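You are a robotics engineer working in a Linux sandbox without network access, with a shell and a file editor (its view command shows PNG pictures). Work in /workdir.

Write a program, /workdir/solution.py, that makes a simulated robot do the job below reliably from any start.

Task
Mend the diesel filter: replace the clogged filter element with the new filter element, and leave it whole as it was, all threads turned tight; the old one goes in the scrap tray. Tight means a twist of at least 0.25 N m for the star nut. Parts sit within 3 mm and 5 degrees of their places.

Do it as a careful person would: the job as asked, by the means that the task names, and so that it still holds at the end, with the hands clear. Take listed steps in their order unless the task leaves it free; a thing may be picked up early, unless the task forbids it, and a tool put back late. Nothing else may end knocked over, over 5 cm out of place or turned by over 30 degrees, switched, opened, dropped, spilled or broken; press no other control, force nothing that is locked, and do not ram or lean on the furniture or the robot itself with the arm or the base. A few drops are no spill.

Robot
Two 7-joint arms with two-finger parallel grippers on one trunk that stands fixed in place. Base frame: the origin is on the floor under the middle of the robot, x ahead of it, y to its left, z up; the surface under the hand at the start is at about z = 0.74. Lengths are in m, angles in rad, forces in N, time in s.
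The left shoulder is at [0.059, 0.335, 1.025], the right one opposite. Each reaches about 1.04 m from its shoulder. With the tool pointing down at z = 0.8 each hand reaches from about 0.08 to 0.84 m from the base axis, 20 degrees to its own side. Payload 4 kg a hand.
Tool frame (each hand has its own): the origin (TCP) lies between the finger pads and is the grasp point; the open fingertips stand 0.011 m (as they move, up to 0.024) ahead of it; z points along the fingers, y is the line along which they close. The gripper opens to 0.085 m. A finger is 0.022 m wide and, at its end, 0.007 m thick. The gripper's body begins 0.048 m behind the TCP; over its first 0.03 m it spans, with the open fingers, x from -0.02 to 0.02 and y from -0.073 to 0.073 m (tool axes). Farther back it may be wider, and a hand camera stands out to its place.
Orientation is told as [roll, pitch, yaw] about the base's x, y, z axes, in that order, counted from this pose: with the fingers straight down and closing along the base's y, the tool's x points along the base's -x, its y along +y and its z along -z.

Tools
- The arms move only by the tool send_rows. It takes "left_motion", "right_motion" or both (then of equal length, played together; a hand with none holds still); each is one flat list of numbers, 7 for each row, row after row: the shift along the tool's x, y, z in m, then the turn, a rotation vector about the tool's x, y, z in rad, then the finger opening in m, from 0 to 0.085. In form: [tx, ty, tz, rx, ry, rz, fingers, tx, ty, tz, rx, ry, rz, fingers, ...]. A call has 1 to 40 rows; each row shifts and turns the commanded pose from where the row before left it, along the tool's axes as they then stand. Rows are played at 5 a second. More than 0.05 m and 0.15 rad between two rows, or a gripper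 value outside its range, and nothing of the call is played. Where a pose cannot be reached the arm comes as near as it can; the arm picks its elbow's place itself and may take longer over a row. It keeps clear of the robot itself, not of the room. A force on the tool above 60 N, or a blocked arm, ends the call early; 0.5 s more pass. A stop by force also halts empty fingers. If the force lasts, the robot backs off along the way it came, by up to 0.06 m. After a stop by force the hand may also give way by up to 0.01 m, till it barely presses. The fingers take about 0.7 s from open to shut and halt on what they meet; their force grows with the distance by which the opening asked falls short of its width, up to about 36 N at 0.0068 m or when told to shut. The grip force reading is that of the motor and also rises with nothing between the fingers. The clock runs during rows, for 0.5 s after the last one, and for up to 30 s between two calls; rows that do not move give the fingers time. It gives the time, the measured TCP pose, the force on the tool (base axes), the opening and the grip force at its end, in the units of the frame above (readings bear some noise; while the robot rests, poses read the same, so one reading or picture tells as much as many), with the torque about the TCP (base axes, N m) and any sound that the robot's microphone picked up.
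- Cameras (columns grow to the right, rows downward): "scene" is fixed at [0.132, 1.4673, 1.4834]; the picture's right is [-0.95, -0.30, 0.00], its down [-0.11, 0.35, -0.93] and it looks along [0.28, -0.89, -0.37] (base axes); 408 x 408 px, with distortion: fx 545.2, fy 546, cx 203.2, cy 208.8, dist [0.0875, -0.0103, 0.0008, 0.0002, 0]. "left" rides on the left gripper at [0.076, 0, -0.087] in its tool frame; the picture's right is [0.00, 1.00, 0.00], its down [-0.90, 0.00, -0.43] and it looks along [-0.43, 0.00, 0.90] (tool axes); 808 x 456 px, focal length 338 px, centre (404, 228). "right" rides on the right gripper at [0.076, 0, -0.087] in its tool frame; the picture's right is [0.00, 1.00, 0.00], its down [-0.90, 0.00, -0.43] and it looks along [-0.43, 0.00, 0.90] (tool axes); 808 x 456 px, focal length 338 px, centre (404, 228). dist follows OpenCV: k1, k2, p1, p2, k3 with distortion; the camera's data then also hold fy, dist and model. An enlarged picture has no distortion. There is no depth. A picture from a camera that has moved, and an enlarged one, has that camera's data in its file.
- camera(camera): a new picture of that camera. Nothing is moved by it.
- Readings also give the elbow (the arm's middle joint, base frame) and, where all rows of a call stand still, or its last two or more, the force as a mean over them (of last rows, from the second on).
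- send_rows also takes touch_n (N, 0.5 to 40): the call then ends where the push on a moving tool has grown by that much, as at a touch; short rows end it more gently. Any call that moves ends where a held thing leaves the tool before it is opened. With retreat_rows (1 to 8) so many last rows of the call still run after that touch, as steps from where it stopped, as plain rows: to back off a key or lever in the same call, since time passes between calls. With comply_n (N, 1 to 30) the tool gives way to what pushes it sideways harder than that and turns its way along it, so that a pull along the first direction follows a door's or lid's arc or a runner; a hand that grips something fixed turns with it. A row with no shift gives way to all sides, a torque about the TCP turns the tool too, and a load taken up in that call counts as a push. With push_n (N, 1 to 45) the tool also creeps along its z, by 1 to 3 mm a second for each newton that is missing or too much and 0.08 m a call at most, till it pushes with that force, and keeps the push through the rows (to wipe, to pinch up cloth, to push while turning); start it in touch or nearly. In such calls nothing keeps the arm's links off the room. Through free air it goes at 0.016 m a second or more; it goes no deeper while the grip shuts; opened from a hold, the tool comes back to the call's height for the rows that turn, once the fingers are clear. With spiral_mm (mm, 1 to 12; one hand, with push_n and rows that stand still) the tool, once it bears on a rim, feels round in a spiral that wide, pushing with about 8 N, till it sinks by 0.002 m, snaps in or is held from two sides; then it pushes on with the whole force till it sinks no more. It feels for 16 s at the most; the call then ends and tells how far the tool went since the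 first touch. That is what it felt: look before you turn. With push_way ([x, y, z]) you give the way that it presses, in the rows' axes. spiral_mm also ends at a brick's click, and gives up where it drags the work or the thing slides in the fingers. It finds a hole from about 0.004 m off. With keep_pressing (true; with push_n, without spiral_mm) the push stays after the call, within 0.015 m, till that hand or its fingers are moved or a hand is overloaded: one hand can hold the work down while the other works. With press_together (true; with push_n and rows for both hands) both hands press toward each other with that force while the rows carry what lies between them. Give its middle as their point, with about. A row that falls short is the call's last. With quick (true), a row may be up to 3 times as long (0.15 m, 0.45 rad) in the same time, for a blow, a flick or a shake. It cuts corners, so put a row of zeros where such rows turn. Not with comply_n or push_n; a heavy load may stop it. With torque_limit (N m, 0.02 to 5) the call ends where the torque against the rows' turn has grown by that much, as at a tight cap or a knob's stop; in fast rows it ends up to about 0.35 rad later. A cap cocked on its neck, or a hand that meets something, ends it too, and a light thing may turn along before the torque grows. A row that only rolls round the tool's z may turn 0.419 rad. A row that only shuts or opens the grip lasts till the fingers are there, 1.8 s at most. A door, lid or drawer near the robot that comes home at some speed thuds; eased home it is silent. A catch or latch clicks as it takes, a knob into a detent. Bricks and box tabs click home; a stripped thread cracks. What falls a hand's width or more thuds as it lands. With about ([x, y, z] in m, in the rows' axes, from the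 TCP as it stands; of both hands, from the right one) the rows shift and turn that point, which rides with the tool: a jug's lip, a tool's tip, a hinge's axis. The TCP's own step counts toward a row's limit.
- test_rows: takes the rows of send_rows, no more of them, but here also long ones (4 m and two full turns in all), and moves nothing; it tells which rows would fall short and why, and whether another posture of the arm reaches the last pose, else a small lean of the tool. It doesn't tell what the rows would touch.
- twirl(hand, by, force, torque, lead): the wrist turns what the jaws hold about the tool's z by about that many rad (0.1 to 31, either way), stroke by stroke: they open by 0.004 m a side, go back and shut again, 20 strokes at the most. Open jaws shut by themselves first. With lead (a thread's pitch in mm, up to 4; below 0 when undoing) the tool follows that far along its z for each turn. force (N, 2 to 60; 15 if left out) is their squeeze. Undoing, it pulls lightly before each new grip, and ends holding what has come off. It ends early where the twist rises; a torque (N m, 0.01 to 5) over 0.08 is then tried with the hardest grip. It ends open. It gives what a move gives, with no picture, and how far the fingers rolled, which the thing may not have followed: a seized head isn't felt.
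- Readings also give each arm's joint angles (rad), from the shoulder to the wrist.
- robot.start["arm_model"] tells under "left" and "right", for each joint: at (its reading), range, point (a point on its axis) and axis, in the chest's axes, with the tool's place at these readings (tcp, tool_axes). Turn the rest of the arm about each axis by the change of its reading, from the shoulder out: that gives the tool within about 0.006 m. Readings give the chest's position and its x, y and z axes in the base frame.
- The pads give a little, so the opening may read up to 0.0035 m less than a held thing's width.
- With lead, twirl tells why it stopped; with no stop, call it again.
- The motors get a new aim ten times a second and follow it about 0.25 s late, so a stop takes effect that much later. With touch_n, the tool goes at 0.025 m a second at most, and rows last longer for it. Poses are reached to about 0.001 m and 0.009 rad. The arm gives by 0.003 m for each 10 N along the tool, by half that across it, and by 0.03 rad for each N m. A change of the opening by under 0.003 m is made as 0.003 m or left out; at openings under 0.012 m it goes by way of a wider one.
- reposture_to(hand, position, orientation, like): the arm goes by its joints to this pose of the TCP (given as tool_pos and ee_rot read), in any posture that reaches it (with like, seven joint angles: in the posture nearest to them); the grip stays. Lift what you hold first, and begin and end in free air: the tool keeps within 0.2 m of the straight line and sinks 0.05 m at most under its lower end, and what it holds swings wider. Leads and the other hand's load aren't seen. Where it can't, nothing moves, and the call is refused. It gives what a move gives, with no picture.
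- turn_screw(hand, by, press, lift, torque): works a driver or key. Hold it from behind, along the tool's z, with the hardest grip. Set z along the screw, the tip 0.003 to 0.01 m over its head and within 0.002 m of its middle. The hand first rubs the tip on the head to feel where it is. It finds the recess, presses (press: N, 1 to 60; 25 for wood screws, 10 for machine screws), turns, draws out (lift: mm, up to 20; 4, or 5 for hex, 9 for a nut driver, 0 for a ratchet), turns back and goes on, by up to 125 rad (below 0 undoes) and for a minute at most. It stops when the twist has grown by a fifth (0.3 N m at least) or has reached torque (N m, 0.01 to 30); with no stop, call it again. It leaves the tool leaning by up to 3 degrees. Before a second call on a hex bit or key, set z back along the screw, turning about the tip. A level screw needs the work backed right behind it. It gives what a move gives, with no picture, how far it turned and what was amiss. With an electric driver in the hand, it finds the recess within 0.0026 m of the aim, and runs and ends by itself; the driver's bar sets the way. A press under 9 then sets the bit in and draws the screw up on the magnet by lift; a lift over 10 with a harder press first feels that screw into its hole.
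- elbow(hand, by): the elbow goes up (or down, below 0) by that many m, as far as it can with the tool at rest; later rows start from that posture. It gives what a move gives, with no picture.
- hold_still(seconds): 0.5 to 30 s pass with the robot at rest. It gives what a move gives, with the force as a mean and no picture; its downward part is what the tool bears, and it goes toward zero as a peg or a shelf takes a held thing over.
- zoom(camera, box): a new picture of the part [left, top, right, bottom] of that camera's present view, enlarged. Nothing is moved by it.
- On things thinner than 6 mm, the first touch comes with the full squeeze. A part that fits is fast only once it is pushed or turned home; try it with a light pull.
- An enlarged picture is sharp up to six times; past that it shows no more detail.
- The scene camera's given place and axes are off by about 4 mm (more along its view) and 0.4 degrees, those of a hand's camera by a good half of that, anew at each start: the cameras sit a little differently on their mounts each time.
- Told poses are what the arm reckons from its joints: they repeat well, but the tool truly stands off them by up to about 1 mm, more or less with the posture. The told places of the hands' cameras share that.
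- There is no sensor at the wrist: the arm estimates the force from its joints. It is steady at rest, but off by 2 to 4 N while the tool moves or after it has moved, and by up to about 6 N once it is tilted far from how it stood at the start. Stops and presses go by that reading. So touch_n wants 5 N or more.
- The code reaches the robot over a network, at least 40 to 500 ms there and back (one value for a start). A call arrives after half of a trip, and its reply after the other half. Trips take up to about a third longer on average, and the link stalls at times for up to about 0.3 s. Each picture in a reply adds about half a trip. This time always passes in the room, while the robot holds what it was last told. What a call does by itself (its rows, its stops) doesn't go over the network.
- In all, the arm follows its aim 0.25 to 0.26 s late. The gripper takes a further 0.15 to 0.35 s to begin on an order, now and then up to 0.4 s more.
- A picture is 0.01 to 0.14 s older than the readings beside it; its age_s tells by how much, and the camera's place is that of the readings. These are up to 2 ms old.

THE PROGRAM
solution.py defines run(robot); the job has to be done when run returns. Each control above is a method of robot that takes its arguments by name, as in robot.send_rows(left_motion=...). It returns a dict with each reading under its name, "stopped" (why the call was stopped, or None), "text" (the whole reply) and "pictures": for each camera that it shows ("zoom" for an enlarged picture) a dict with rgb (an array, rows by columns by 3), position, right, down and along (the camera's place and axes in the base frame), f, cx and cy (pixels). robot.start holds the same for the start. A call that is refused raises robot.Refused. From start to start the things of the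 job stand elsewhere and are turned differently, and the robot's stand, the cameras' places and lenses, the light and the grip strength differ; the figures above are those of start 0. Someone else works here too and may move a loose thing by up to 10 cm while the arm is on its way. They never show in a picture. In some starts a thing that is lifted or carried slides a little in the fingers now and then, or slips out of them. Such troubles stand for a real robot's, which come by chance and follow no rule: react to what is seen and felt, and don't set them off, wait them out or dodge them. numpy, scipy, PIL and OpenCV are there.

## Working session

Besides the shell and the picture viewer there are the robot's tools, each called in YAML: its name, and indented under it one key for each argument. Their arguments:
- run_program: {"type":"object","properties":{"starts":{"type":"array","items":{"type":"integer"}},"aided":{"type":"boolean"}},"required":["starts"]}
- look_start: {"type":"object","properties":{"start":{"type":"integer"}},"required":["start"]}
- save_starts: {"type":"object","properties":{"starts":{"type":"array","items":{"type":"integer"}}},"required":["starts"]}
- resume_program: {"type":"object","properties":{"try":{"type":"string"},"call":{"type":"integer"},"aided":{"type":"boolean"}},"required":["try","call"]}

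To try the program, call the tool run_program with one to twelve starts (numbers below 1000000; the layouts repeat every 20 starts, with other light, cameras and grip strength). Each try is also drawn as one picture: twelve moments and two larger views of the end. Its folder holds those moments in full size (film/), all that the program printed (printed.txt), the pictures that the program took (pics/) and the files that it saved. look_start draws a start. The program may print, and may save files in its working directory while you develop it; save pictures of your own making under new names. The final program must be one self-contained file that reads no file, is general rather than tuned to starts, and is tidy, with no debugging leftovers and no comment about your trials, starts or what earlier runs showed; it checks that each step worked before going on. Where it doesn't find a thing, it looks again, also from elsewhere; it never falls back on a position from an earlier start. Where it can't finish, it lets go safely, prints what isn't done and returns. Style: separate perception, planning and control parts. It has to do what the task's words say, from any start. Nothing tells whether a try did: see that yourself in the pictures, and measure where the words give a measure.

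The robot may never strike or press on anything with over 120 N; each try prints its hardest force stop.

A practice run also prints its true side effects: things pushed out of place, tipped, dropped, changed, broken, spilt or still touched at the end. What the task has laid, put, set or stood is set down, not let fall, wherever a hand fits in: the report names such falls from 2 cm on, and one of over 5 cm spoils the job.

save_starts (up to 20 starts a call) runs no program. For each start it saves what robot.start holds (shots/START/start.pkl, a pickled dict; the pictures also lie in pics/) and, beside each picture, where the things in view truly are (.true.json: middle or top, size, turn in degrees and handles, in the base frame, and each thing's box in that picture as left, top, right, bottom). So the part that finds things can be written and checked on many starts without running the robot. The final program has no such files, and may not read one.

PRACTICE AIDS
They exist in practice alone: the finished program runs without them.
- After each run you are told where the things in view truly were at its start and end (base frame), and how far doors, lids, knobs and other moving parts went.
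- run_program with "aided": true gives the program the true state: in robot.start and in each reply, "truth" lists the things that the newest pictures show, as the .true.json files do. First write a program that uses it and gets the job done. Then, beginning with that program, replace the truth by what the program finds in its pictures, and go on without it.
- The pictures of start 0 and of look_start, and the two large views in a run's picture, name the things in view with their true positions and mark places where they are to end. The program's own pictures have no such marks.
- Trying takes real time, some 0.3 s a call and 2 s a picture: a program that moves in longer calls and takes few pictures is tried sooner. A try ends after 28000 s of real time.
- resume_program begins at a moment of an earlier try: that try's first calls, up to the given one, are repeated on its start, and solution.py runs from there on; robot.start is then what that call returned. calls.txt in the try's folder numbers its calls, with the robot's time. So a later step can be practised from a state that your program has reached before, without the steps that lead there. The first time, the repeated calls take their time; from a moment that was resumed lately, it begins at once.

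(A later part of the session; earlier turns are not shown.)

```bash
cd /workdir; cat src/d_planning.py src/e_control.py
```

```text
# ======================================================================================
# Planning
# ======================================================================================

SHOULDERS = {"left": np.array([0.059, 0.335, 1.025]), "right": np.array([0.059, -0.335, 1.025])}
WRIST_BEHIND_TCP = 0.31
WRIST_REACH = (0.31, 0.715)     # least and greatest distance of the wrist from the shoulder
WRIST_TURN = 2.8                # how far the last joint may be wound from its middle
GRASP_TURN = 2.48               # the same for a grasp, which may yet be turned to fit the nut's lobes
TRAY_TILT, TRAY_TURN = 0.55, -2.64      # the tray lies beyond the reach of an upright hand
TILT_RANGE = (-1.2, 0.75)       # of a hand near the bench: with its camera up, and down
PUTTING_TURNS = (0.9, -0.9, 1.2, -1.2, 0.6, -0.6, 1.5, -1.5, 1.9, -1.9, 0.0, 2.3, -2.3)
PAD_POINTS = sorted((np.array([x, 0, z]) * MM for x in (0, 4, -4, 8, -8) for z in (0, 4, 8, 12, 15)), key=np.linalg.norm)
TIPPING_HEIGHT = 1.0
HOVER = 60 * MM
FULL_OPENING = 85 * MM


class Scene:
    """What is known of the bench: the filter, the parts mounted on it, and the loose things."""

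    def __init__(self, filter_pose):
        self.filter = filter_pose
        self.mounted = [OLD_ELEMENT, PLATE, DOME, NUT]
        self.board = None
        self.places = {part: self.seat(part) for part in self.mounted}
        self.obstacles = []     # posts where the hand met something unseen

    @property
    def stud_tip(self):
        return self.filter.p + BOWL.height * UP

    def seat(self, part):
        return Pose(self.filter.p + part.seat * UP)

    def move_filter(self, pose):
        self.filter = pose.at_height(self.filter.p[2])
        for part in self.mounted:
            self.places[part] = Pose(at_height(pose.p, self.places[part].p[2]), self.places[part].R)

    def remove(self, part):
        self.places.pop(part, None)
        if part in self.mounted:
            self.mounted.remove(part)

    def record(self, part, pose):
        """Notes where a part is. It can't lie lower than the floor under it."""
        self.remove(part)
        points = pose.to_world(part.fallen.shape.skin if pose.is_fallen else ring(part.radius / MM, 0)[:, :3])
        self.places[part] = pose.shifted(max(self.floor(points).min() - points[:, 2].min(), 0) * UP)
        if flat_distance(pose.p, self.filter.p) < 12 * MM:
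            self.mounted.append(part)

    def is_seated(self, part):
        return part in self.mounted and abs(self.places[part].p[2] - self.seat(part).p[2]) < part.seat_margin

    def loose(self, but=None):
        return [(part, pose) for part, pose in self.places.items() if part not in self.mounted and part is not but]

    def screens(self, but=None):
        """The bodies that can hide the part `but` from a camera."""
        bodies = [Body(part.shape, pose) for part, pose in self.loose(but)]
        if but is not BOWL:
            left_out = (SPRING, PLATE) if but is SPRING else (but,)     # the plate's solid includes the spring
            bodies.append(Body(assembly([part for part in self.mounted if part not in left_out]).shape, self.filter))
        return bodies

    def posts(self, but, but_at=None):
        """Rows of (x, y, radius, top) for upright cylinders that enclose all things but one.
        The filter is left out where that one is on it."""
        posts = [part.post(pose) for part, pose in self.loose(but)]
        if but_at is None or flat_distance(but_at, self.filter.p) > 12 * MM:
            x, y, z = self.filter.p
            posts += [(x, y, DOME.radius, z + NUT.seat + NUT.height)]
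            posts += [(*self.filter.to_world(point)[:2], radius, z + top) for point, radius, top in BOWL_POSTS]
        return np.array(posts + self.obstacles).reshape(-1, 4)

    def credit(self, part, pose):
        """How far to believe a sighting: not at all where the part would reach into something else,
        and less on the filter's base plate, whose fittings resemble small parts."""
        if part is TRAY or (flat_distance(pose.p, self.filter.p) < 4 * MM and not pose.is_fallen):
            return 1.0
        posts, middle = self.posts(but=part), part.middle(pose)
        gaps = np.linalg.norm(posts[:, :2] - middle[:2], axis=1) - posts[:, 2]
        if np.any((gaps < 0) & (posts[:, 3] > middle[2] + 8 * MM)):
            return 0.0
        return 0.3 if depth_inside(BOWL, self.filter, middle) > 0 else 1.0

    def floor(self, points):
        """The height of the bench, the board or the filter's base plate under each point."""
        return (BENCH_HEIGHT + BOARD.height * (depth_inside(BOARD, self.board, points) > 0)
                + BASE_PLATE * (depth_inside(BOWL, self.filter, points) > 0))

    def is_scrapped(self):
        middle = OLD_ELEMENT.middle(self.places[OLD_ELEMENT])
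        return depth_inside(TRAY, self.places[TRAY], middle) > 15 * MM and middle[2] < BOARD_TOP + 55 * MM


def depth_inside(part, pose, points):
    """How far each point lies inside the outline of a rectangular part; below 0 outside it."""
    return np.min(part.shape.loops[:, :2].max(0) - abs(pose.to_local(points)[..., :2]), -1)


def heading(point, side="left"):
    return float(np.arctan2(*(point - SHOULDERS[side])[1::-1]))


def within_reach(tool, side="left"):
    """The tool's pose, drawn level towards or away from the shoulder as far as reach demands."""
    wrist = tool.p - WRIST_BEHIND_TCP * tool.R[:, 2] - SHOULDERS[side]
    level = at_height(wrist, 0)
    limits = np.sqrt(np.maximum(np.square(WRIST_REACH) - wrist[2] ** 2, 0.25 ** 2))
    return tool.shifted(unit(level) * np.clip(np.linalg.norm(level), *limits) - level)


def plain_posture(point, side):
    """Joint angles that about hold the tool down at this point, with the elbow straight above the way to it."""
    return [heading(point, side) * (-1 if side == "left" else 1), 0.2, 0.0, 1.4, 0.0, 1.55, 0.0]


def is_wound(joints, point, side):
    """Whether the shoulder or the wrist has swung far from the plain posture, or the last joint is at its stop."""
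    swing = abs(np.subtract(joints, plain_posture(point, side)))
    return max(swing[0], swing[4]) > 1.5 or joints[5] < 0.2 or swing[6] > 3.0


def easy_yaw(point):
    """The yaw that leaves the last joint in the middle of its range."""
    return heading(point) + TURN / 2


def viewpoints(point):
    """Poses from which the hand camera overlooks this place and its surroundings."""
    for turn, height in ((0.0, 1.08), (-1.5, 1.03), (1.5, 1.03)):
        tool = within_reach(Pose.of_tool(at_height(point, height), easy_yaw(point) + turn))
        lean = np.cross(-UP, unit(at_height(point, BOARD_TOP) - tool.p))
        yield within_reach(Pose(tool.p, rotation(0.8 * lean) @ tool.R))


def sweep_points():
    """Places whose surroundings together cover the bench in front of the robot."""
    return [np.array([x, y, BENCH_HEIGHT]) for x, y in ((0.5, 0.1), (0.45, 0.4), (0.7, 0.2), (0.5, -0.2))]


def calibration_poses(scene):
    for turn, sideways, height in ((2.1, 0.02, 0.975), (0.0, -0.02, 0.995), (-2.1, 0.02, 0.975)):
        tool = Pose.of_tool(at_height(scene.filter.p, height), easy_yaw(scene.filter.p) + turn)
        yield within_reach(tool.shifted(sideways * tool.R[:, 1]))


def aside_pose(scene, right_turn):
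    """Where the right hand waits, with its wrist a little farther from its stop."""
    point = np.array([0.28, np.clip(scene.filter.p[1] - 0.42, -0.55, -0.25), 1.15])
    return Pose.of_tool(point, heading(point, "right") - TURN / 2 + np.clip(right_turn, -2.4, 2.4))


def open_width(part):
    return min(part.grip_width + 22 * MM, FULL_OPENING)


def tool_over(part, point, turn):
    """The tool at this point as it is held for the part, with the wrist turned so."""
    return Pose.of_tool(point, easy_yaw(point) + turn, TRAY_TILT if part is OLD_ELEMENT else 0.0)


def off_centre(part, pose, yaw):
    """How far along its y a tool at this yaw has the part's axis from the TCP."""
    return -NUT_OFF_CENTRE * np.cos(5 * (yaw + TURN / 4 - pose.yaw)) if part is NUT else 0.0


def grasp_pose(part, pose, turn):
    """The tool's pose for holding the part, with the wrist turned about so."""
    tool = tool_over(part, pose.to_world(part.grip_height * UP), turn)
    if part is NUT:
        tool = Pose.of_tool(tool.p, nearest_angle(pose.yaw - TURN / 4, tool.yaw, TURN / 10))
    return tool.shifted(-off_centre(part, pose, tool.yaw) * tool.R[:, 1])


def pose_in_hand(part, pose, tool):
    """Where the part comes to lie in the tool's frame when the pads close on it."""
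    local = tool.inverse() @ pose
    axes = rotation(np.cross(local.R[:, 2], unit(local.R[:, 2] * [1, 0, 1]))) @ local.R
    return Pose([local.p[0], off_centre(part, pose, tool.yaw), local.p[2]], axes)


def hand_balls(tool, opening):
    """Centres and radii of balls that fill the fingers, the hand, its camera and the wrist."""
    pad, tip = opening / 2 / MM, finger_reach(opening) / MM
    finger = [(9, pad + 3, tip - 2, 2.5), (-9, pad + 3, tip - 2, 2.5), (0, pad + 5, tip - 13, 13),
              (0, pad + 13, -20, 18), (0, 50, -60, 26)]
    balls = MM * np.array([(x, side * y, z, radius) for side in (1, -1) for x, y, z, radius in finger]
                          + [(80, 0, -95, 35)] + [(0, 0, -z, 50) for z in (100, 170, 240, 310)])
    return tool.to_world(balls[:, :3]), balls[:, 3]


def floor_clearance(scene, tool, opening):
    centres, radii = hand_balls(tool, opening)
    return float(np.min(centres[:, 2] - radii - scene.floor(centres)))


def hand_clearance(scene, tool, opening, posts):
    """The least gap between the hand and the posts; below 0 also under the floor or out of reach."""
    centres, radii = hand_balls(tool, opening)
    beside = np.linalg.norm(centres[:, None, :2] - posts[:, :2], axis=-1) - posts[:, 2]
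    above = centres[:, 2:] - posts[:, 3]
    gap = np.min(np.hypot(np.maximum(beside, 0), np.maximum(above, 0)) - radii[:, None], initial=1.0)
    margin = min(floor_clearance(scene, tool, opening), 12 * MM - flat_distance(within_reach(tool).p, tool.p))
    return gap if margin > 0 else min(gap, margin)


def choose_turn(scene, part, pose, wanted):
    """The wrist's turn at which the hand holds the part at this pose with room about it, and that room."""
    limit = max(GRASP_TURN, abs(wanted))
    turns = np.clip(wanted + np.linspace(-5, 5, 51), -limit, limit)
    posts = scene.posts(but=part, but_at=pose.p)
    gaps = np.array([hand_clearance(scene, grasp_pose(part, pose, turn), open_width(part), posts) for turn in turns])
    best = np.argmax(np.minimum(gaps, 20 * MM) - 2 * MM * abs(turns - wanted))
    return turns[best], gaps[best]


def movable_neighbours(scene, part):
    """The loose parts that stand close to this one and can be taken, the nearest first."""
    gaps = {other: flat_distance(pose.p, part.middle(scene.places[part])) - other.radius
            for other, pose in scene.loose(but=part)
            if other not in (TRAY, OLD_ELEMENT) and pose.lean < 0.1 and choose_turn(scene, other, pose, 0.0)[1] > 0}
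    return sorted((other for other in gaps if gaps[other] < 0.12), key=gaps.get)


def tipping_headings(part, pose):
    """The headings along which the fingers can take the part to tip it about their closing axis."""
    if np.sin(pose.lean) > 0.45:
        askew = np.linspace(-1, 1, 5) * min(0.9, (FULL_OPENING - part.fallen.grip_width) / 0.06)
        return np.arctan2(pose.R[1, 2], pose.R[0, 2]) + np.r_[askew, askew + TURN / 2]
    return np.arctan2(pose.R[1, 0], pose.R[0, 0]) + np.arange(10) * TURN / 10


def pinch_point(part, pose, waist, closing_axis):
    """The point midway between the two places at which the pads meet a fallen part."""
    points = pose.to_world((star(0)[:, :3] if part is NUT else np.zeros((1, 3))) + waist * MM * UP)
    return (points[np.argmax(points @ closing_axis)] + points[np.argmin(points @ closing_axis)]) / 2


def putting_pose(part, in_hand, spot, turn, tilt):
    """The tool's pose, so turned and tilted, that has the held part's lowest point on the spot."""
    axes = Pose.of_tool(spot, easy_yaw(spot) + turn, tilt).R
    return part.resting(axes @ in_hand.R, spot) @ in_hand.inverse()


def drawn_back(tool):
    return tool.shifted(-HOVER * tool.R[:, 2])


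def fits_hand(model, in_hand):
    """Whether the open hand can come over the fallen part without meeting it with the palm or a finger."""
    x, y, z = in_hand.to_world(model.shape.skin).T
    in_fingers_way = (abs(x) < 13 * MM) & (abs(y) > open_width(model) / 2 - 3 * MM) & (z < 15 * MM)
    return z.min() > -46 * MM and not in_fingers_way.any()


def tipping_grasps(scene, part, pose):
    """Yields (cost, grasp, pose in hand, end tilt): ways to take a loose part and tip it upright,
    or as nearly so as the wrist allows. Low parts are taken with the pads' lowest corners."""
    model, posts = part.fallen, scene.posts(but=part)
    for yaw, tilt in product(tipping_headings(part, pose), np.linspace(*TILT_RANGE, 14)):
        axes = Pose.of_tool(pose.p, yaw, tilt).R
        lean = np.arctan2(pose.R[:2, 2] @ [np.cos(yaw), np.sin(yaw)], pose.R[2, 2])
        if abs(lean) > 2.6:
            lean = nearest_angle(lean, -np.pi * np.sign(tilt))
        end_tilt = np.clip(tilt + lean, *TILT_RANGE)
        for on_pad, pinch in product(PAD_POINTS, [pinch_point(part, pose, waist, axes[:, 1]) for waist in model.waists]):
            grasp = Pose(pinch - axes @ on_pad, axes)
            in_hand = grasp.inverse() @ pose
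            if floor_clearance(scene, grasp, open_width(model)) < 1.5 * MM or not fits_hand(model, in_hand):
                continue
            put = putting_pose(part, in_hand, 0 * UP, 0.0, end_tilt)
            centres, radii = hand_balls(put, model.grip_width)
            if min(floor_clearance(scene, grasp, model.grip_width), np.min(centres[:, 2] - radii)) > 1.5 * MM:
                gap = min(hand_clearance(scene, tool, open_width(model), posts) for tool in (grasp, drawn_back(grasp)))
                if gap > 0:
                    effort = 0.1 * tilt ** 2 + 0.05 * end_tilt ** 2 + 10 * (np.linalg.norm(on_pad) - min(gap, 15 * MM))
                    yield (put @ in_hand).lean + abs(in_hand.R[1, 2]) + effort, grasp, in_hand, end_tilt
                break


def tipping_plans(scene, part, spots):
    """Yields (grasp, poses for setting the part down on one of the spots) for each way to tip it, the best first."""
    posts = scene.posts(but=part)
    grasps = [entry for pose in part.fallen.alike(scene.places[part]) for entry in tipping_grasps(scene, part, pose)]
    for _, grasp, in_hand, end_tilt in sorted(grasps, key=lambda entry: entry[0]):
        puts = [putting_pose(part, in_hand, spot, turn, end_tilt) for spot, turn in product(spots, PUTTING_TURNS)]
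        yield grasp, [put for put in puts if hand_clearance(scene, put, open_width(part.fallen), posts) > 10 * MM]


def route(start, target, safe_height):
    """The corners of a way up, across at the safe height or above, and down to the target."""
    low_ends = [pose for pose in (start, target) if pose.p[2] < safe_height - MM and is_far(start, target)]
    return [within_reach(pose.at_height(safe_height)) for pose in low_ends] + [target]


def is_far(start, target):
    return flat_distance(start.p, target.p) > 15 * MM or np.linalg.norm(rotation_vector(start.R.T @ target.R)) > 0.5


def carrying_pose(part, in_hand, foot, turn):
    """The tool's pose that has the held part stand upright with its foot at this point."""
    axes = tool_over(part, foot, turn).R
    axis = axes @ in_hand.R[:, 2]
    axes = rotation(unit(np.cross(axis, UP)) * np.arccos(np.clip(axis[2], -1, 1))) @ axes
    return Pose(foot - axes @ in_hand.p, axes)


def stud_view(scene, part, turn, holding):
    """The tool's pose for a look at the stud, from where the part will be brought to it."""
    tool = tool_over(part, scene.stud_tip + (part.clearance + part.grip_height) * UP, turn)
    return within_reach(tool.shifted(-45 * MM * holding * tool.R[:, 0]))


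def parking_spots(scene, part, overview):
    """Level places of bare wood in sight near the filter, clear of all things, the best first."""
    x, y = np.meshgrid(*[np.arange(-0.4, 0.41, 0.01)] * 2)
    spots = at_height(scene.filter.p, BENCH_HEIGHT) + np.column_stack([x.ravel(), y.ravel(), 0 * x.ravel()])
    inside = depth_inside(BOARD, scene.board, spots)
    spots[inside > 0, 2] += BOARD.height
    reach = np.linalg.norm((spots - SHOULDERS["left"])[:, :2], axis=1)
    tray = scene.places[TRAY].p
    way_to_tray = tray + 0.13 * unit(SHOULDERS["left"] - tray)
    posts = np.vstack([scene.posts(but=part), [*way_to_tray[:2], 0.05, 0]])
    gap = np.min(np.linalg.norm(spots[:, None, :2] - posts[:, :2], axis=-1) - posts[:, 2], 1) - part.radius
    usable = ((gap > 30 * MM) & (abs(inside) > part.radius + 20 * MM) & (reach > 0.33)
              & (reach < max(flat_distance(scene.filter.p, SHOULDERS["left"]), 0.55)))
    usable[usable] = overview.share("wood", spots[usable, None] + patch((15, 0), (30, 0), (45, 0)))[1] > 0.9
    merit = np.minimum(gap, 65 * MM) - 0.5 * np.linalg.norm((spots - scene.filter.p)[:, :2], axis=1)
    if part is not DOME:    # small parts roll far if they fall, so they are kept back from the bench's edge
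        merit -= np.maximum(0.5 - spots[:, 0], 0)
    chosen = []
    while usable.any():
        chosen.append(spots[usable][merit[usable].argmax()])
        usable &= np.linalg.norm(spots - chosen[-1], axis=1) > 70 * MM
    return chosen


def scrap_spot(scene):
    tray = at_height(scene.places[TRAY].p, BOARD_TOP + TRAY_FLOOR)
    return tray + 12 * MM * unit(at_height(SHOULDERS["left"] - tray, 0))


# ======================================================================================
# Control
# ======================================================================================

class Setback(Exception):
    """A step didn't work, and may be tried again."""


class Unfinished(Exception):
    """The job can't go on."""


class Arm:
    """Moves one arm by rows, and keeps track of the pose that it was last told (`aim`)."""

    MOST_ROWS = 40
    ROW_DECIMALS = 4    # the robot rounds each row to this many
    ROW_TURN = 0.14
    ROW_ROLL = 0.41     # allowed for a plain roll, in which the TCP sways by no more than ROW_SWAY
    ROW_SWAY = 1.2 * MM

    def __init__(self, robot, side):
        self.robot, self.side = robot, side
        self.sense = 1 if side == "left" else -1    # of the last joint about the tool's z
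        self.reading = robot.start
        self.aim = self.pose
        self.opening = min(self.width, FULL_OPENING)

    def _read(self, name):
        return self.reading[f"{self.side}_{name}"]

    @property
    def pose(self):
        return Pose(self._read("tool_pos"), Rotation.from_euler("xyz", self._read("ee_rot")).as_matrix() @ TOOL_DOWN)

    @property
    def width(self):
        return self._read("width")

    @property
    def joints(self):
        return self._read("joint angles")

    @property
    def twist(self):
        """The torque about the vertical that resists a clockwise turn."""
        return self._read("moment")[2]

    @property
    def yaw(self):
        """The aim's yaw, with whole turns counted as the last joint is wound."""
        return nearest_angle(self.aim.yaw, self._yaw_at(self.aim.p, self.joints[-1]))

    @property
    def turn(self):
        """How far the wrist is turned from the middle of its range."""
        return self.yaw - self._yaw_at(self.aim.p, 0.0)

    def _yaw_at(self, point, last_joint):
        return heading(point, self.side) + (TURN / 2 - last_joint) * self.sense

    def _rows(self, poses, pivot=Pose(0 * UP)):
        """The rows that lead from the aim through these poses, and the aim that they leave."""
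        aim, motion = self.aim, []
        for pose in poses:
            step = (aim @ pivot).inverse() @ pose @ pivot
            row = np.round([*step.p, *rotation_vector(step.R)], self.ROW_DECIMALS)
            aim = aim @ pivot @ Pose(row[:3], rotation(row[3:])) @ pivot.inverse()
            motion += [*row.tolist(), float(self.opening)]
        return {f"{self.side}_motion": motion}, aim

    def _play(self, poses, **options):
        """Plays a row for each pose. Tells whether the touch or twist asked for stopped them."""
        for first in range(0, len(poses), self.MOST_ROWS):
            rows, aim = self._rows(poses[first:first + self.MOST_ROWS], Pose(options.get("about", 0 * UP)))
            self.reading = self.robot.send_rows(**rows, **options)
            stopped = self.reading["stopped"] or ""
            fell_short = "out of reach" in self.reading["text"]
            self.aim = self.pose if stopped or fell_short or "push_n" in options else aim
            if "left the tool" in stopped:
                raise Setback("a part slipped out of the fingers")
            if fell_short or "its limit" in stopped or (stopped and not options):
                raise Setback("the arm was blocked" if stopped else "a pose was out of reach")
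            if stopped:
                return True
        return False

    def _line(self, start, start_yaw, target, step):
        """Poses along the straight line to the target, turning the way that the wrist can."""
        turn = nearest_angle(target.yaw, start_yaw if self._keeps_yaw(start, target) else self._yaw_at(target.p, 0.0))
        turn -= start_yaw
        start_lean = rotation(-start_yaw * UP) @ start.R
        lean = rotation_vector(start_lean.T @ rotation(-target.yaw * UP) @ target.R)
        shift = target.p - start.p
        count = int(np.ceil(max(np.linalg.norm(shift) / step, (abs(turn) + np.linalg.norm(lean)) / self.ROW_TURN, 1)))
        return [Pose(start.p + share * shift,
                     rotation((start_yaw + share * turn) * UP) @ start_lean @ rotation(share * lean))
                for share in np.arange(1, count + 1) / count], start_yaw + turn

    @staticmethod
    def _keeps_yaw(start, target):
        return abs(nearest_angle(target.yaw - start.yaw, 0)) < 0.1

    def _path(self, corners, step):
        poses, start, yaw = [], self.aim, self.yaw
        for corner in corners:
            line, yaw = self._line(start, yaw, corner, step)
            if is_far(start, corner):
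                line[:-1] = [within_reach(pose, self.side) for pose in line[:-1]]
            poses += line + [corner] * bool(corner is corners[-1] or corner.p[2] > start.p[2] + 5 * MM)
            start = corner
        return poses

    def can_move(self, *corners):
        """Whether the arm could go through these poses. Nothing is moved."""
        poses = self._path(corners, 0.03)
        rows, _ = self._rows([chunk[-1] for chunk in np.array_split(poses, min(len(poses), self.MOST_ROWS))])
        try:
            return "every row is in reach" in self.robot.test_rows(**rows)["text"]
        except self.robot.Refused:
            return False

    def move(self, *corners, step=0.025):
        """Goes through these poses along straight lines, and comes to rest at the last one."""
        self._play(self._path(corners, step))
        if np.linalg.norm(self.pose.p - self.aim.p) > 4 * MM:
            self.aim = self.pose

    def feel(self, target, force, step=4 * MM):
        """Goes slowly towards the target till it meets this force. Tells whether it did."""
        return self._play(self._line(self.aim, self.yaw, target, step)[0], touch_n=force)

    def unwind(self):
        """Brings a wound arm up and into the plain posture, before it meets a stop."""
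        if not is_wound(self.joints, self.aim.p, self.side):
            return
        roll, rise = -0.1 * self.joints[-1] * self.sense, max(1.03 - self.aim.p[2], 0.0)
        with suppress(Setback):
            self._play([(self.aim @ Pose.upright(0 * UP, share * roll)).shifted(share * rise * UP)
                        for share in np.linspace(0, 1, 11)[1:]])
        for point in (self.aim.p, SHOULDERS[self.side] + [0.4, 0, 0]):
            yaw = nearest_angle(self._yaw_at(point, 0.0), 0.0)
            target = within_reach(Pose.of_tool(at_height(point, 1.15), yaw), self.side)
            with suppress(self.robot.Refused):
                self.reading = self.robot.reposture_to(hand=self.side, position=target.p.tolist(),
                                                       orientation=[0, 0, yaw], like=plain_posture(point, self.side))
                self.aim = self.pose
                return

    def rise_to(self, height):
        if self.aim.p[2] < height - MM:
            self.move(self.aim.at_height(height))

    def travel(self, target, safe_height, step=0.03):
        self.move(*route(self.aim, target, safe_height), step=step)

    def set_fingers(self, opening):
        if abs(opening - self.opening) > MM:
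            self.opening = opening
            self._play([self.aim])

    def roll(self, angle, pivot, advance=0.0, press=0.0, step=ROW_ROLL, **options):
        """Turns about the tool's z through the pivot (clockwise from above), advancing along it.
        For the time of the turn, the tool aims deeper by `press`."""
        pivot = np.round(pivot, self.ROW_DECIMALS)
        step = min(step, max(self.ROW_SWAY / max(np.linalg.norm(pivot), MM), self.ROW_TURN))
        count = max(int(np.ceil(abs(angle) / step)), 1)
        stages = [(share, press) for share in np.arange(0 if press else 1, count + 1) / count] + [(1, 0)] * bool(press)
        return self._play([self.aim @ Pose.upright(pivot + (share * advance + depth) * UP, share * angle) @ Pose(-pivot)
                           for share, depth in stages], about=pivot.tolist(), **options)

    def feel_for_hole(self):
        self._play([self.aim] * 2, push_n=7, spiral_mm=3)

    def wait(self, seconds):
        self.reading = self.robot.hold_still(seconds=seconds)
```

```bash
cd /workdir; cat dev/e15.py; cat dev/e3.py; cat dev/mockall.sh; ls runs
```

```text
# replay of searches (scan pictures) in recovery runs, with the scene taken from the logged truth
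from ds import *
use(globals(),'a','b','c','d','e','f')
import re,sys,time,multiprocessing as mp
NM={P.name:P for P in (TRAY,BOWL,OLD_ELEMENT,NEW_ELEMENT,PLATE,DOME,NUT,SPRING)}
def states(run):
    T={}; out={}; cur=None
    for l in open(f'/workdir/runs/{run}/log.txt'):
        m=re.match(r'\d+ (zoom|camera) #(\d+) (\S+)',l)
        if m: cur=int(m[2]); out[cur]=[m[1],m[3],dict(T),None]; continue
        if re.match(r'\d',l): cur=None
        m=re.match(r' +T (\D+) (-?\d\S*) (\S+) (\S+) (\S+) (\S+)$',l)
        if m and m[1] in NM:
            T[NM[m[1]]]=[float(x) for x in m.groups()[1:]]
            if cur: out[cur][2]=dict(T)
        m=re.match(r' +locate (\D+) [\d.]+s',l)
        if m and cur and m[1] in NM: out[cur][3]=NM[m[1]]
    return out
def scene_of(run,T,P):
    s0=start(int(run.split('start')[1])); f=at_height([t for t in s0['truth'] if t['name']=='filter dome'][0]['centre'],.752)
    sc=Scene(Pose.upright(T[BOWL][:3],np.radians(T[BOWL][3]+90)) if BOWL in T else Pose(f)); sc.board=Pose(f+[.07,0,-.012]); sc.mounted=[]; sc.places={}
    for Q in (OLD_ELEMENT,NEW_ELEMENT,PLATE,DOME,NUT):
        if Q is P: continue
        if Q not in T:
            if Q in (OLD_ELEMENT,PLATE): sc.record(Q,sc.seat(Q))
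        elif T[Q][4]<9 and T[Q][2]<.91: sc.record(Q,Pose(T[Q][:3]))
    pal=Palette(mk(s0)); pal.adapt(mk(s0),sc.board); return sc,pal
def middle(P,t): return np.array(t[:3])+(P.height/2*UP if t[4]<9 else 0)
def job(a):
    run,n,P,T,kind=L[a]; p=get(run,n); sc,pal=scene_of(run,T,P); F=Finder(mk(p,p['mount']),pal,sc.screens(but=P)); c=middle(P,T[P])
    M=Mender.__new__(Mender); M.scene=sc; t=time.process_time()
    if not F.view.shows(F.view.project(c)[None])[0]: return None
    q=M.detect(F,P,c+[.05,.03,0],.25) if kind=='camera' else M.detect(F,P,c+[.005,.003,0],.025)
    o=f'{run[:3]}_{run.split("start")[1]}:{n} {kind[0]} {P.name} tilt {T[P][4]:.0f} {time.process_time()-t:.0f}s'
    for r in q[:3]:
        a,b,_=support(Body(P.seen_as(r).shape,r),F.view,F.screens); o+=f' | l{np.degrees(r.lean):.0f} d{flat_distance(P.middle(r),c)*1e3:.0f} z{(P.middle(r)-c)[2]*1e3:.0f} s{a/b:.2f}'
    return o+(' NONE' if not q else '')
if __name__=='__main__':
    L=[]
    for a in sys.argv[1:]:
        r,name,ns=a.split(':'); run=r.replace('_','_start'); S=states(run); P=[Q for Q in NM.values() if name in Q.name][0]
        L+=[(run,n,P,S[n][2],S[n][0]) for n in map(int,ns.split(','))]
    with mp.Pool(2) as pool:
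        for o in pool.map(job,range(len(L)),1):
            if o: print(o)
# support of fallen parts in zoomed pictures
from t5 import *
import os,re
def job(a):
    r,n=a; p=get(r,n); t=tr(p); out=[]
    if abs(p['f']-338)<30 or p['width']<.03: return out
    f=np.array([.585,.07,.752]) if r.endswith('18') else np.array([.535,.02,.752]); sc=Scene(Pose(f)); sc.board=Pose(f+[.07,0,-.012]); sc.mounted=[OLD_ELEMENT]; sc.places={}
    F=finder(p,sc.screens())
    for P in (NEW_ELEMENT,PLATE,DOME,NUT,SPRING):
        if P not in t or t[P]['tilt']<30: continue
        c=np.array(t[P]['centre'])
        if np.linalg.norm(F.view.project(c)-[404,228])>150: continue
        P.fallen.least_support=.2; q=F.ranked(P,F.locate_loose(P,c,.025,sc.floor))
        if not q: out.append((P.name,r[:3],n,0,0,0,0)); continue
        a,b,d=support(Body(P.seen_as(q[0]).shape,q[0]),F.view,F.screens); out.append((P.name,r[:3],n,a/b,b/d,np.degrees(q[0].lean),t[P]['tilt']))
    return out
if __name__=='__main__':
    L=[(r,int(f[4:7])) for r in ['014_start18','015_start18','016_start18','017_start18','020_start18','021_start18','023_start35'] for f in sorted(os.listdir('../runs/'+r)) if re.search('(nearz|scan|glance).pkl',f)]
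    with mp.Pool(2) as pool: R=sum(pool.map(job,L,4),[])
    for P in (NEW_ELEMENT,PLATE,DOME,NUT,SPRING):
        X=sorted([r for r in R if r[0]==P.name],key=lambda r:r[3]); print(P.name,len(X),'med %.2f'%np.median([r[3] for r in X]),'; '.join(f'{r[1]}:{r[2]} {r[3]:.2f} v{r[4]:.2f} l{r[5]:.0f}/{r[6]}' for r in X[:6]))
#!/bin/bash
# mockall.sh [opts]: all 20 layouts; prints only what is not plain success
cd /workdir; (python3 dev/mock.py "$@" 0 1 2 3 4 5 6 7 8 9 > /tmp/a.txt 2>&1 & python3 dev/mock.py "$@" 10 11 12 13 14 15 16 17 18 19 > /tmp/b.txt 2>&1; wait)
cat /tmp/a.txt /tmp/b.txt | tr '\n' ' ' | sed -E 's/(D=[0-9.]+\.\.[0-9.]+)/\1/g; s/ ([0-9]{1,2} (The|Trying|Stopped|Traceback))/\n\1/g' | sed 's/The filter is mended. *//; s/Trying again: /T:/g' | cut -c1-330; echo
002_start5
003_start5
004_start5
005_start5
006_start5
007_start5
008_start0
008_start1
008_start13
008_start14
008_start3
008_start4
008_start7
008_start9
009_start13
009_start4
009_start7
009_start9
010_start0
010_start12
010_start14
010_start3
011_start1
011_start10
011_start11
011_start15
011_start16
011_start17
011_start18
011_start2
011_start3
011_start4
011_start6
011_start8
012_start0
012_start18
012_start3
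012_start4
013_start0
014_start18
015_start18
016_start18
017_start18
018_start1
018_start2
018_start6
018_start7
019_start1
020_start18
021_start18
022_start1
022_start3
022_start4
022_start6
023_start20
023_start25
023_start28
023_start29
023_start30
023_start31
023_start32
023_start33
023_start35
023_start36
023_start37
023_start39
027_start29
027_start31
027_start42
027_start44
027_start47
027_start48
027_start50
027_start53
027_start54
027_start56
027_start57
027_start58
028_start60
028_start61
028_start62
028_start63
028_start64
028_start65
028_start66
028_start67
028_start68
028_start69
028_start70
028_start71
029_start13
029_start27
029_start33
029_start61
030_start40
030_start41
030_start43
030_start45
030_start72
030_start73
030_start74
030_start75
030_start76
030_start77
030_start78
030_start79
031_start40
031_start46
031_start47
031_start49
031_start72
031_start73
031_start74
031_start75
031_start76
031_start77
031_start78
031_start79
032_start46
032_start50
032_start51
032_start52
032_start53
032_start54
032_start55
032_start56
032_start57
032_start59
032_start76
032_start79
```

```bash
cd /workdir; cat dev/trace.py; cat dev/lg.sh dev/sm.sh; ls shots | head -5; cat shots/0/pics/*scene*.true.json 2>/dev/null | head -c 3000
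```

```text
# ---- development tracing ----
import sys as _sys, time as _time, pickle as _pickle, traceback as _tb
_LOG = None; _TR = {}; _N = [0, 0]; _T0 = _time.time(); _SAVE = True; _M = [None]
_NAMES = {'filter dome': 'dome', 'star nut': 'star nut', 'diesel filter bowl': 'filter bowl', 'pressure plate': 'pressure plate',
          'clogged filter element': 'clogged element', 'new filter element': 'new element', 'filter job board': 'board', 'filter scrap': 'scrap tray', 'filter spring': 'spring'}
def _log(*a): print(*a, file=_LOG, flush=True)
def _f(v, k=1, n=4): return ' '.join(f'{x * k:.{n}f}' for x in v)
def _stack():
    out = []; f = _sys._getframe(2)
    while f:
        n = f.f_code.co_name
        if not n.startswith(('_', '<')) and n not in ('run', 'attempt', 'call') and f.f_globals is globals(): out.append(n)
        f = f.f_back
    return '/'.join(out[::-1])
def _truth(d):
    for t in d.get('truth') or []:
        if t['name'] in _NAMES or 'spring' in t['name']:
            c = t.get('centre', t.get('top')); z = t.get('foot_top_z', [c[2]])[0]
            v = (c[0], c[1], z if t.get('tilt', 0) < 9 else c[2], t['yaw'], t.get('tilt', 0)); n = _NAMES.get(t['name'], t['name'])
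            if _TR.get(n) != v: _log('      T', n, *v)
            _TR[n] = v
class _Proxy:
    def __init__(s, r): s.r = r; s.start = r.start; s.Refused = r.Refused; s.last = r.start
    def __getattr__(s, name):
        def call(**kw):
            d = getattr(s.r, name)(**kw); _N[0] += 1
            side = kw.get('hand') or ('right' if 'right_motion' in kw else 'left')
            if name in ('camera', 'zoom'):
                _N[1] += 1; _log(f'{_N[0]} {name} #{_N[1]} {_stack()}'); _truth(d)
                if _SAVE:
                    p = dict(list(d['pictures'].values())[0]); p['png'] = cv2.imencode('.png', p.pop('rgb'))[1].tobytes(); L = s.last
                    tag = _stack().replace('/look', '').split('/')[-1]
                    p.update(tag=tag, truth=d.get('truth'), tcp=np.array(L['left_tool_pos']), width=L['left_width'], cam=kw['camera'],
                             R=Rotation.from_euler('xyz', L['left_ee_rot']).as_matrix() @ TOOL_DOWN, stack=_stack(),
                             mount=_M[0].eye.mount if _M[0] else None)
                    _pickle.dump(p, open(f'shot{_N[1]:03d}_{tag}.pkl', 'wb'))
                return d
            if name == 'test_rows': _log(f'{_N[0]} test_rows', d['text'][:160].replace(chr(10), ' ')); return d
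            s.last = d; m = kw.get(side + '_motion'); o = {k: v for k, v in kw.items() if 'motion' not in k and k != 'about'}
            ex = [l.split('; the commanded')[0] for l in d['text'].split('\n') if l and not l.startswith(('time', 'left_', 'right_', 'chest', 'left joints', 'right joints'))]
            _log(f"{_N[0]} t{d['time']:.0f}/{_time.time() - _T0:.0f} {_stack()} {len(m) // 7 if m else name} {o or ''} p {_f(d[side + '_tool_pos'])} r {_f(d[side + '_ee_rot'], n=3)}"
                 f" F {_f(d[side + '_ft_force'], n=1)} Mz {d[side + '_moment'][2]} w {d[side + '_width']} j7 {d[side + '_joint angles'][-1]} j13 {d[side + '_joint angles'][0]:.1f} {d[side + '_joint angles'][2]:.1f}", *ex)
            return d
        return call
def _spy(cls, name):
    plain = getattr(cls, name)
    def _spied(s, part, guess, *a, **k):
        t = _time.process_time(); r = plain(s, part, guess, *a, **k); t = _time.process_time() - t
        v = _TR.get(part.name); e = ''
        if r is not None and v: e = 'err ' + _f((r.p if v[4] < 9 else part.middle(r)) - v[:3], 1e3, 1)
        if r is not None or t > 3 or _sys._getframe(1).f_code.co_name not in ('detect', '<listcomp>', 'locate_loose'):
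            _log(f'      {name} {part.name} {t:.1f}s', f'NONE near {_f(guess.p)}' if r is None else f'{_f(r.p)} yaw {np.degrees(r.yaw):.1f} lean {np.degrees(r.lean):.1f} moved {_f(r.p - guess.p, 1e3, 1)} m {s.merit(part, r):.0f}', e)
        return r
    setattr(cls, name, _spied)
_spy(Finder, 'locate'); _spy(Finder, 'locate_held')
_share0 = Finder.share
def _share1(s, colour, points):
    r = _share0(s, colour, points)
    if np.ndim(r[0]) == 0: _log('      share', colour, f'{r[0]:.2f} {r[1]:.2f}')
    return r
Finder.share = _share1
_init = Mender.__init__
def _new_init(s, robot): _init(s, robot); _M[0] = s
Mender.__init__ = _new_init
_run = run; _print = print
def print(*a, **k):
    _print(*a, **k)
    if 'file' not in k: _log('>>>', *a)
def run(robot):
    global _LOG
    _LOG = open('log.txt', 'w'); _N[:] = 0, 0; _TR.clear(); _truth(robot.start)
    try: _run(_Proxy(robot))
    except Exception: print(_tb.format_exc())
    if _M[0]: _log('mount', _f(_M[0].eye.mount, 1e3, 1))
#!/bin/bash
# lg.sh RUN from to : compact log between call numbers
awk -v a=$2 -v b=$3 '/^[0-9]+ /{n=$1} n>=a && n<=b' /workdir/runs/$1/log.txt | sed -E 's#/look/look##; s#^([0-9]+ t[0-9]+)/[0-9]+#\1#; s#[a-z_/]*/([a-z_]+/[a-z_]+/[a-z_]+)#\1#; s#0\.([0-9]{3,4})#.\1#g; s#stopped in row ([0-9]+) \(left hand\): #STOP\1 #; s#the force on the tool changed by as much as was asked#touch#; s#\(the readings are from after the stop\)##; s# r (-?\.00[0-9] ){2}# r #; s#^ +#  #' | cut -c1-${4:-190}
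#!/bin/bash
# sm.sh RUNPREFIX : summary of events per run
for d in /workdir/runs/$1*; do echo "== $(basename $d)"; grep -E '>>>|left the tool|NONE|out of reach' $d/log.txt | cut -c1-150 | head -${2:-12}
 echo "  twists: $(grep 'tighten/turn_nut' $d/log.txt | sed -E 's/.*Mz (-?[0-9.]+).*/\1/' | tr '\n' ' ')"
 echo "  held: $(grep 'locate_held' $d/log.txt | sed -E 's/ *locate_held ([a-z ]+) .*lean ([0-9.]+) moved (\S+) (\S+) (\S+).*/\1 L\2 \3,\4,\5;/; s/pressure //; s/star //; s/ element//' | tr '\n' ' ')"
done
0
1
10
11
12
{"time_s": 0.0, "things": [{"name": "new filter element", "centre": [0.512, 0.211, 0.792], "size": [0.056, 0.056, 0.08], "yaw": 2.0, "tilt": 0, "foot_top_z": [0.752, 0.832], "box": [198, 245, 219, 281]}, {"name": "filter dome", "centre": [0.585, 0.07, 0.863], "size": [0.082, 0.082, 0.085], "yaw": -90.0, "tilt": 0, "foot_top_z": [0.821, 0.906], "box": [185, 202, 213, 234]}, {"name": "star nut", "centre": [0.585, 0.069, 0.918], "size": [0.04, 0.042, 0.025], "yaw": -90.0, "tilt": 0, "foot_top_z": [0.906, 0.931], "box": [192, 193, 206, 204]}, {"name": "filter scrap", "top": [0.585, -0.195, 0.756], "size": [0.144, 0.124], "yaw": -90.0}, {"name": "diesel filter bowl", "centre": [0.585, 0.07, 0.834], "size": [0.17, 0.12, 0.165], "yaw": -90.0, "tilt": 0, "foot_top_z": [0.752, 0.917], "box": [170, 228, 225, 264]}, {"name": "filter job board", "centre": [0.655, 0.07, 0.746], "size": [0.8, 0.32, 0.012], "yaw": -90.0, "tilt": 0, "foot_top_z": [0.74, 0.752], "box": [59, 197, 257, 335]}]}
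```

```bash
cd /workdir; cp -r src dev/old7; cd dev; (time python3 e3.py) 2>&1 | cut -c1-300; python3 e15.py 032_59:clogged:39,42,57
```

```text
new element 11 med 0.89 020:24 0.87 v1.00 l89/90; 020:26 0.87 v1.00 l89/90; 020:12 0.88 v1.00 l91/90; 020:30 0.88 v1.00 l0/180; 020:21 0.89 v1.00 l91/90; 020:28 0.89 v1.00 l0/180
pressure plate 12 med 0.89 020:10 0.68 v1.00 l168/180; 016:17 0.84 v1.00 l177/180; 021:8 0.85 v1.00 l178/180; 021:6 0.86 v1.00 l177/180; 020:31 0.88 v1.00 l179/180; 021:17 0.89 v1.00 l179/180
dome 11 med 0.70 020:6 0.60 v1.00 l98/97; 020:17 0.65 v1.00 l97/97; 020:15 0.66 v1.00 l97/97; 016:21 0.68 v0.96 l97/97; 023:55 0.68 v1.00 l97/97; 023:53 0.70 v1.00 l97/97
star nut 22 med 0.90 021:4 0.00 v0.00 l0/0; 015:19 0.70 v1.00 l161/159; 021:8 0.79 v1.00 l161/159; 015:17 0.79 v1.00 l160/159; 021:13 0.84 v1.00 l160/159; 021:11 0.85 v1.00 l160/159
spring 15 med 0.62 015:17 0.00 v0.00 l0/0; 017:15 0.00 v0.00 l0/0; 020:57 0.59 v1.00 l0/180; 020:50 0.61 v1.00 l91/90; 020:53 0.61 v1.00 l89/90; 020:51 0.61 v1.00 l88/90

real	1m15.740s
user	2m23.511s
sys	0m1.050s
032_59:57 z clogged element tilt 90 2s | l89 d6 z-10 s0.92
```

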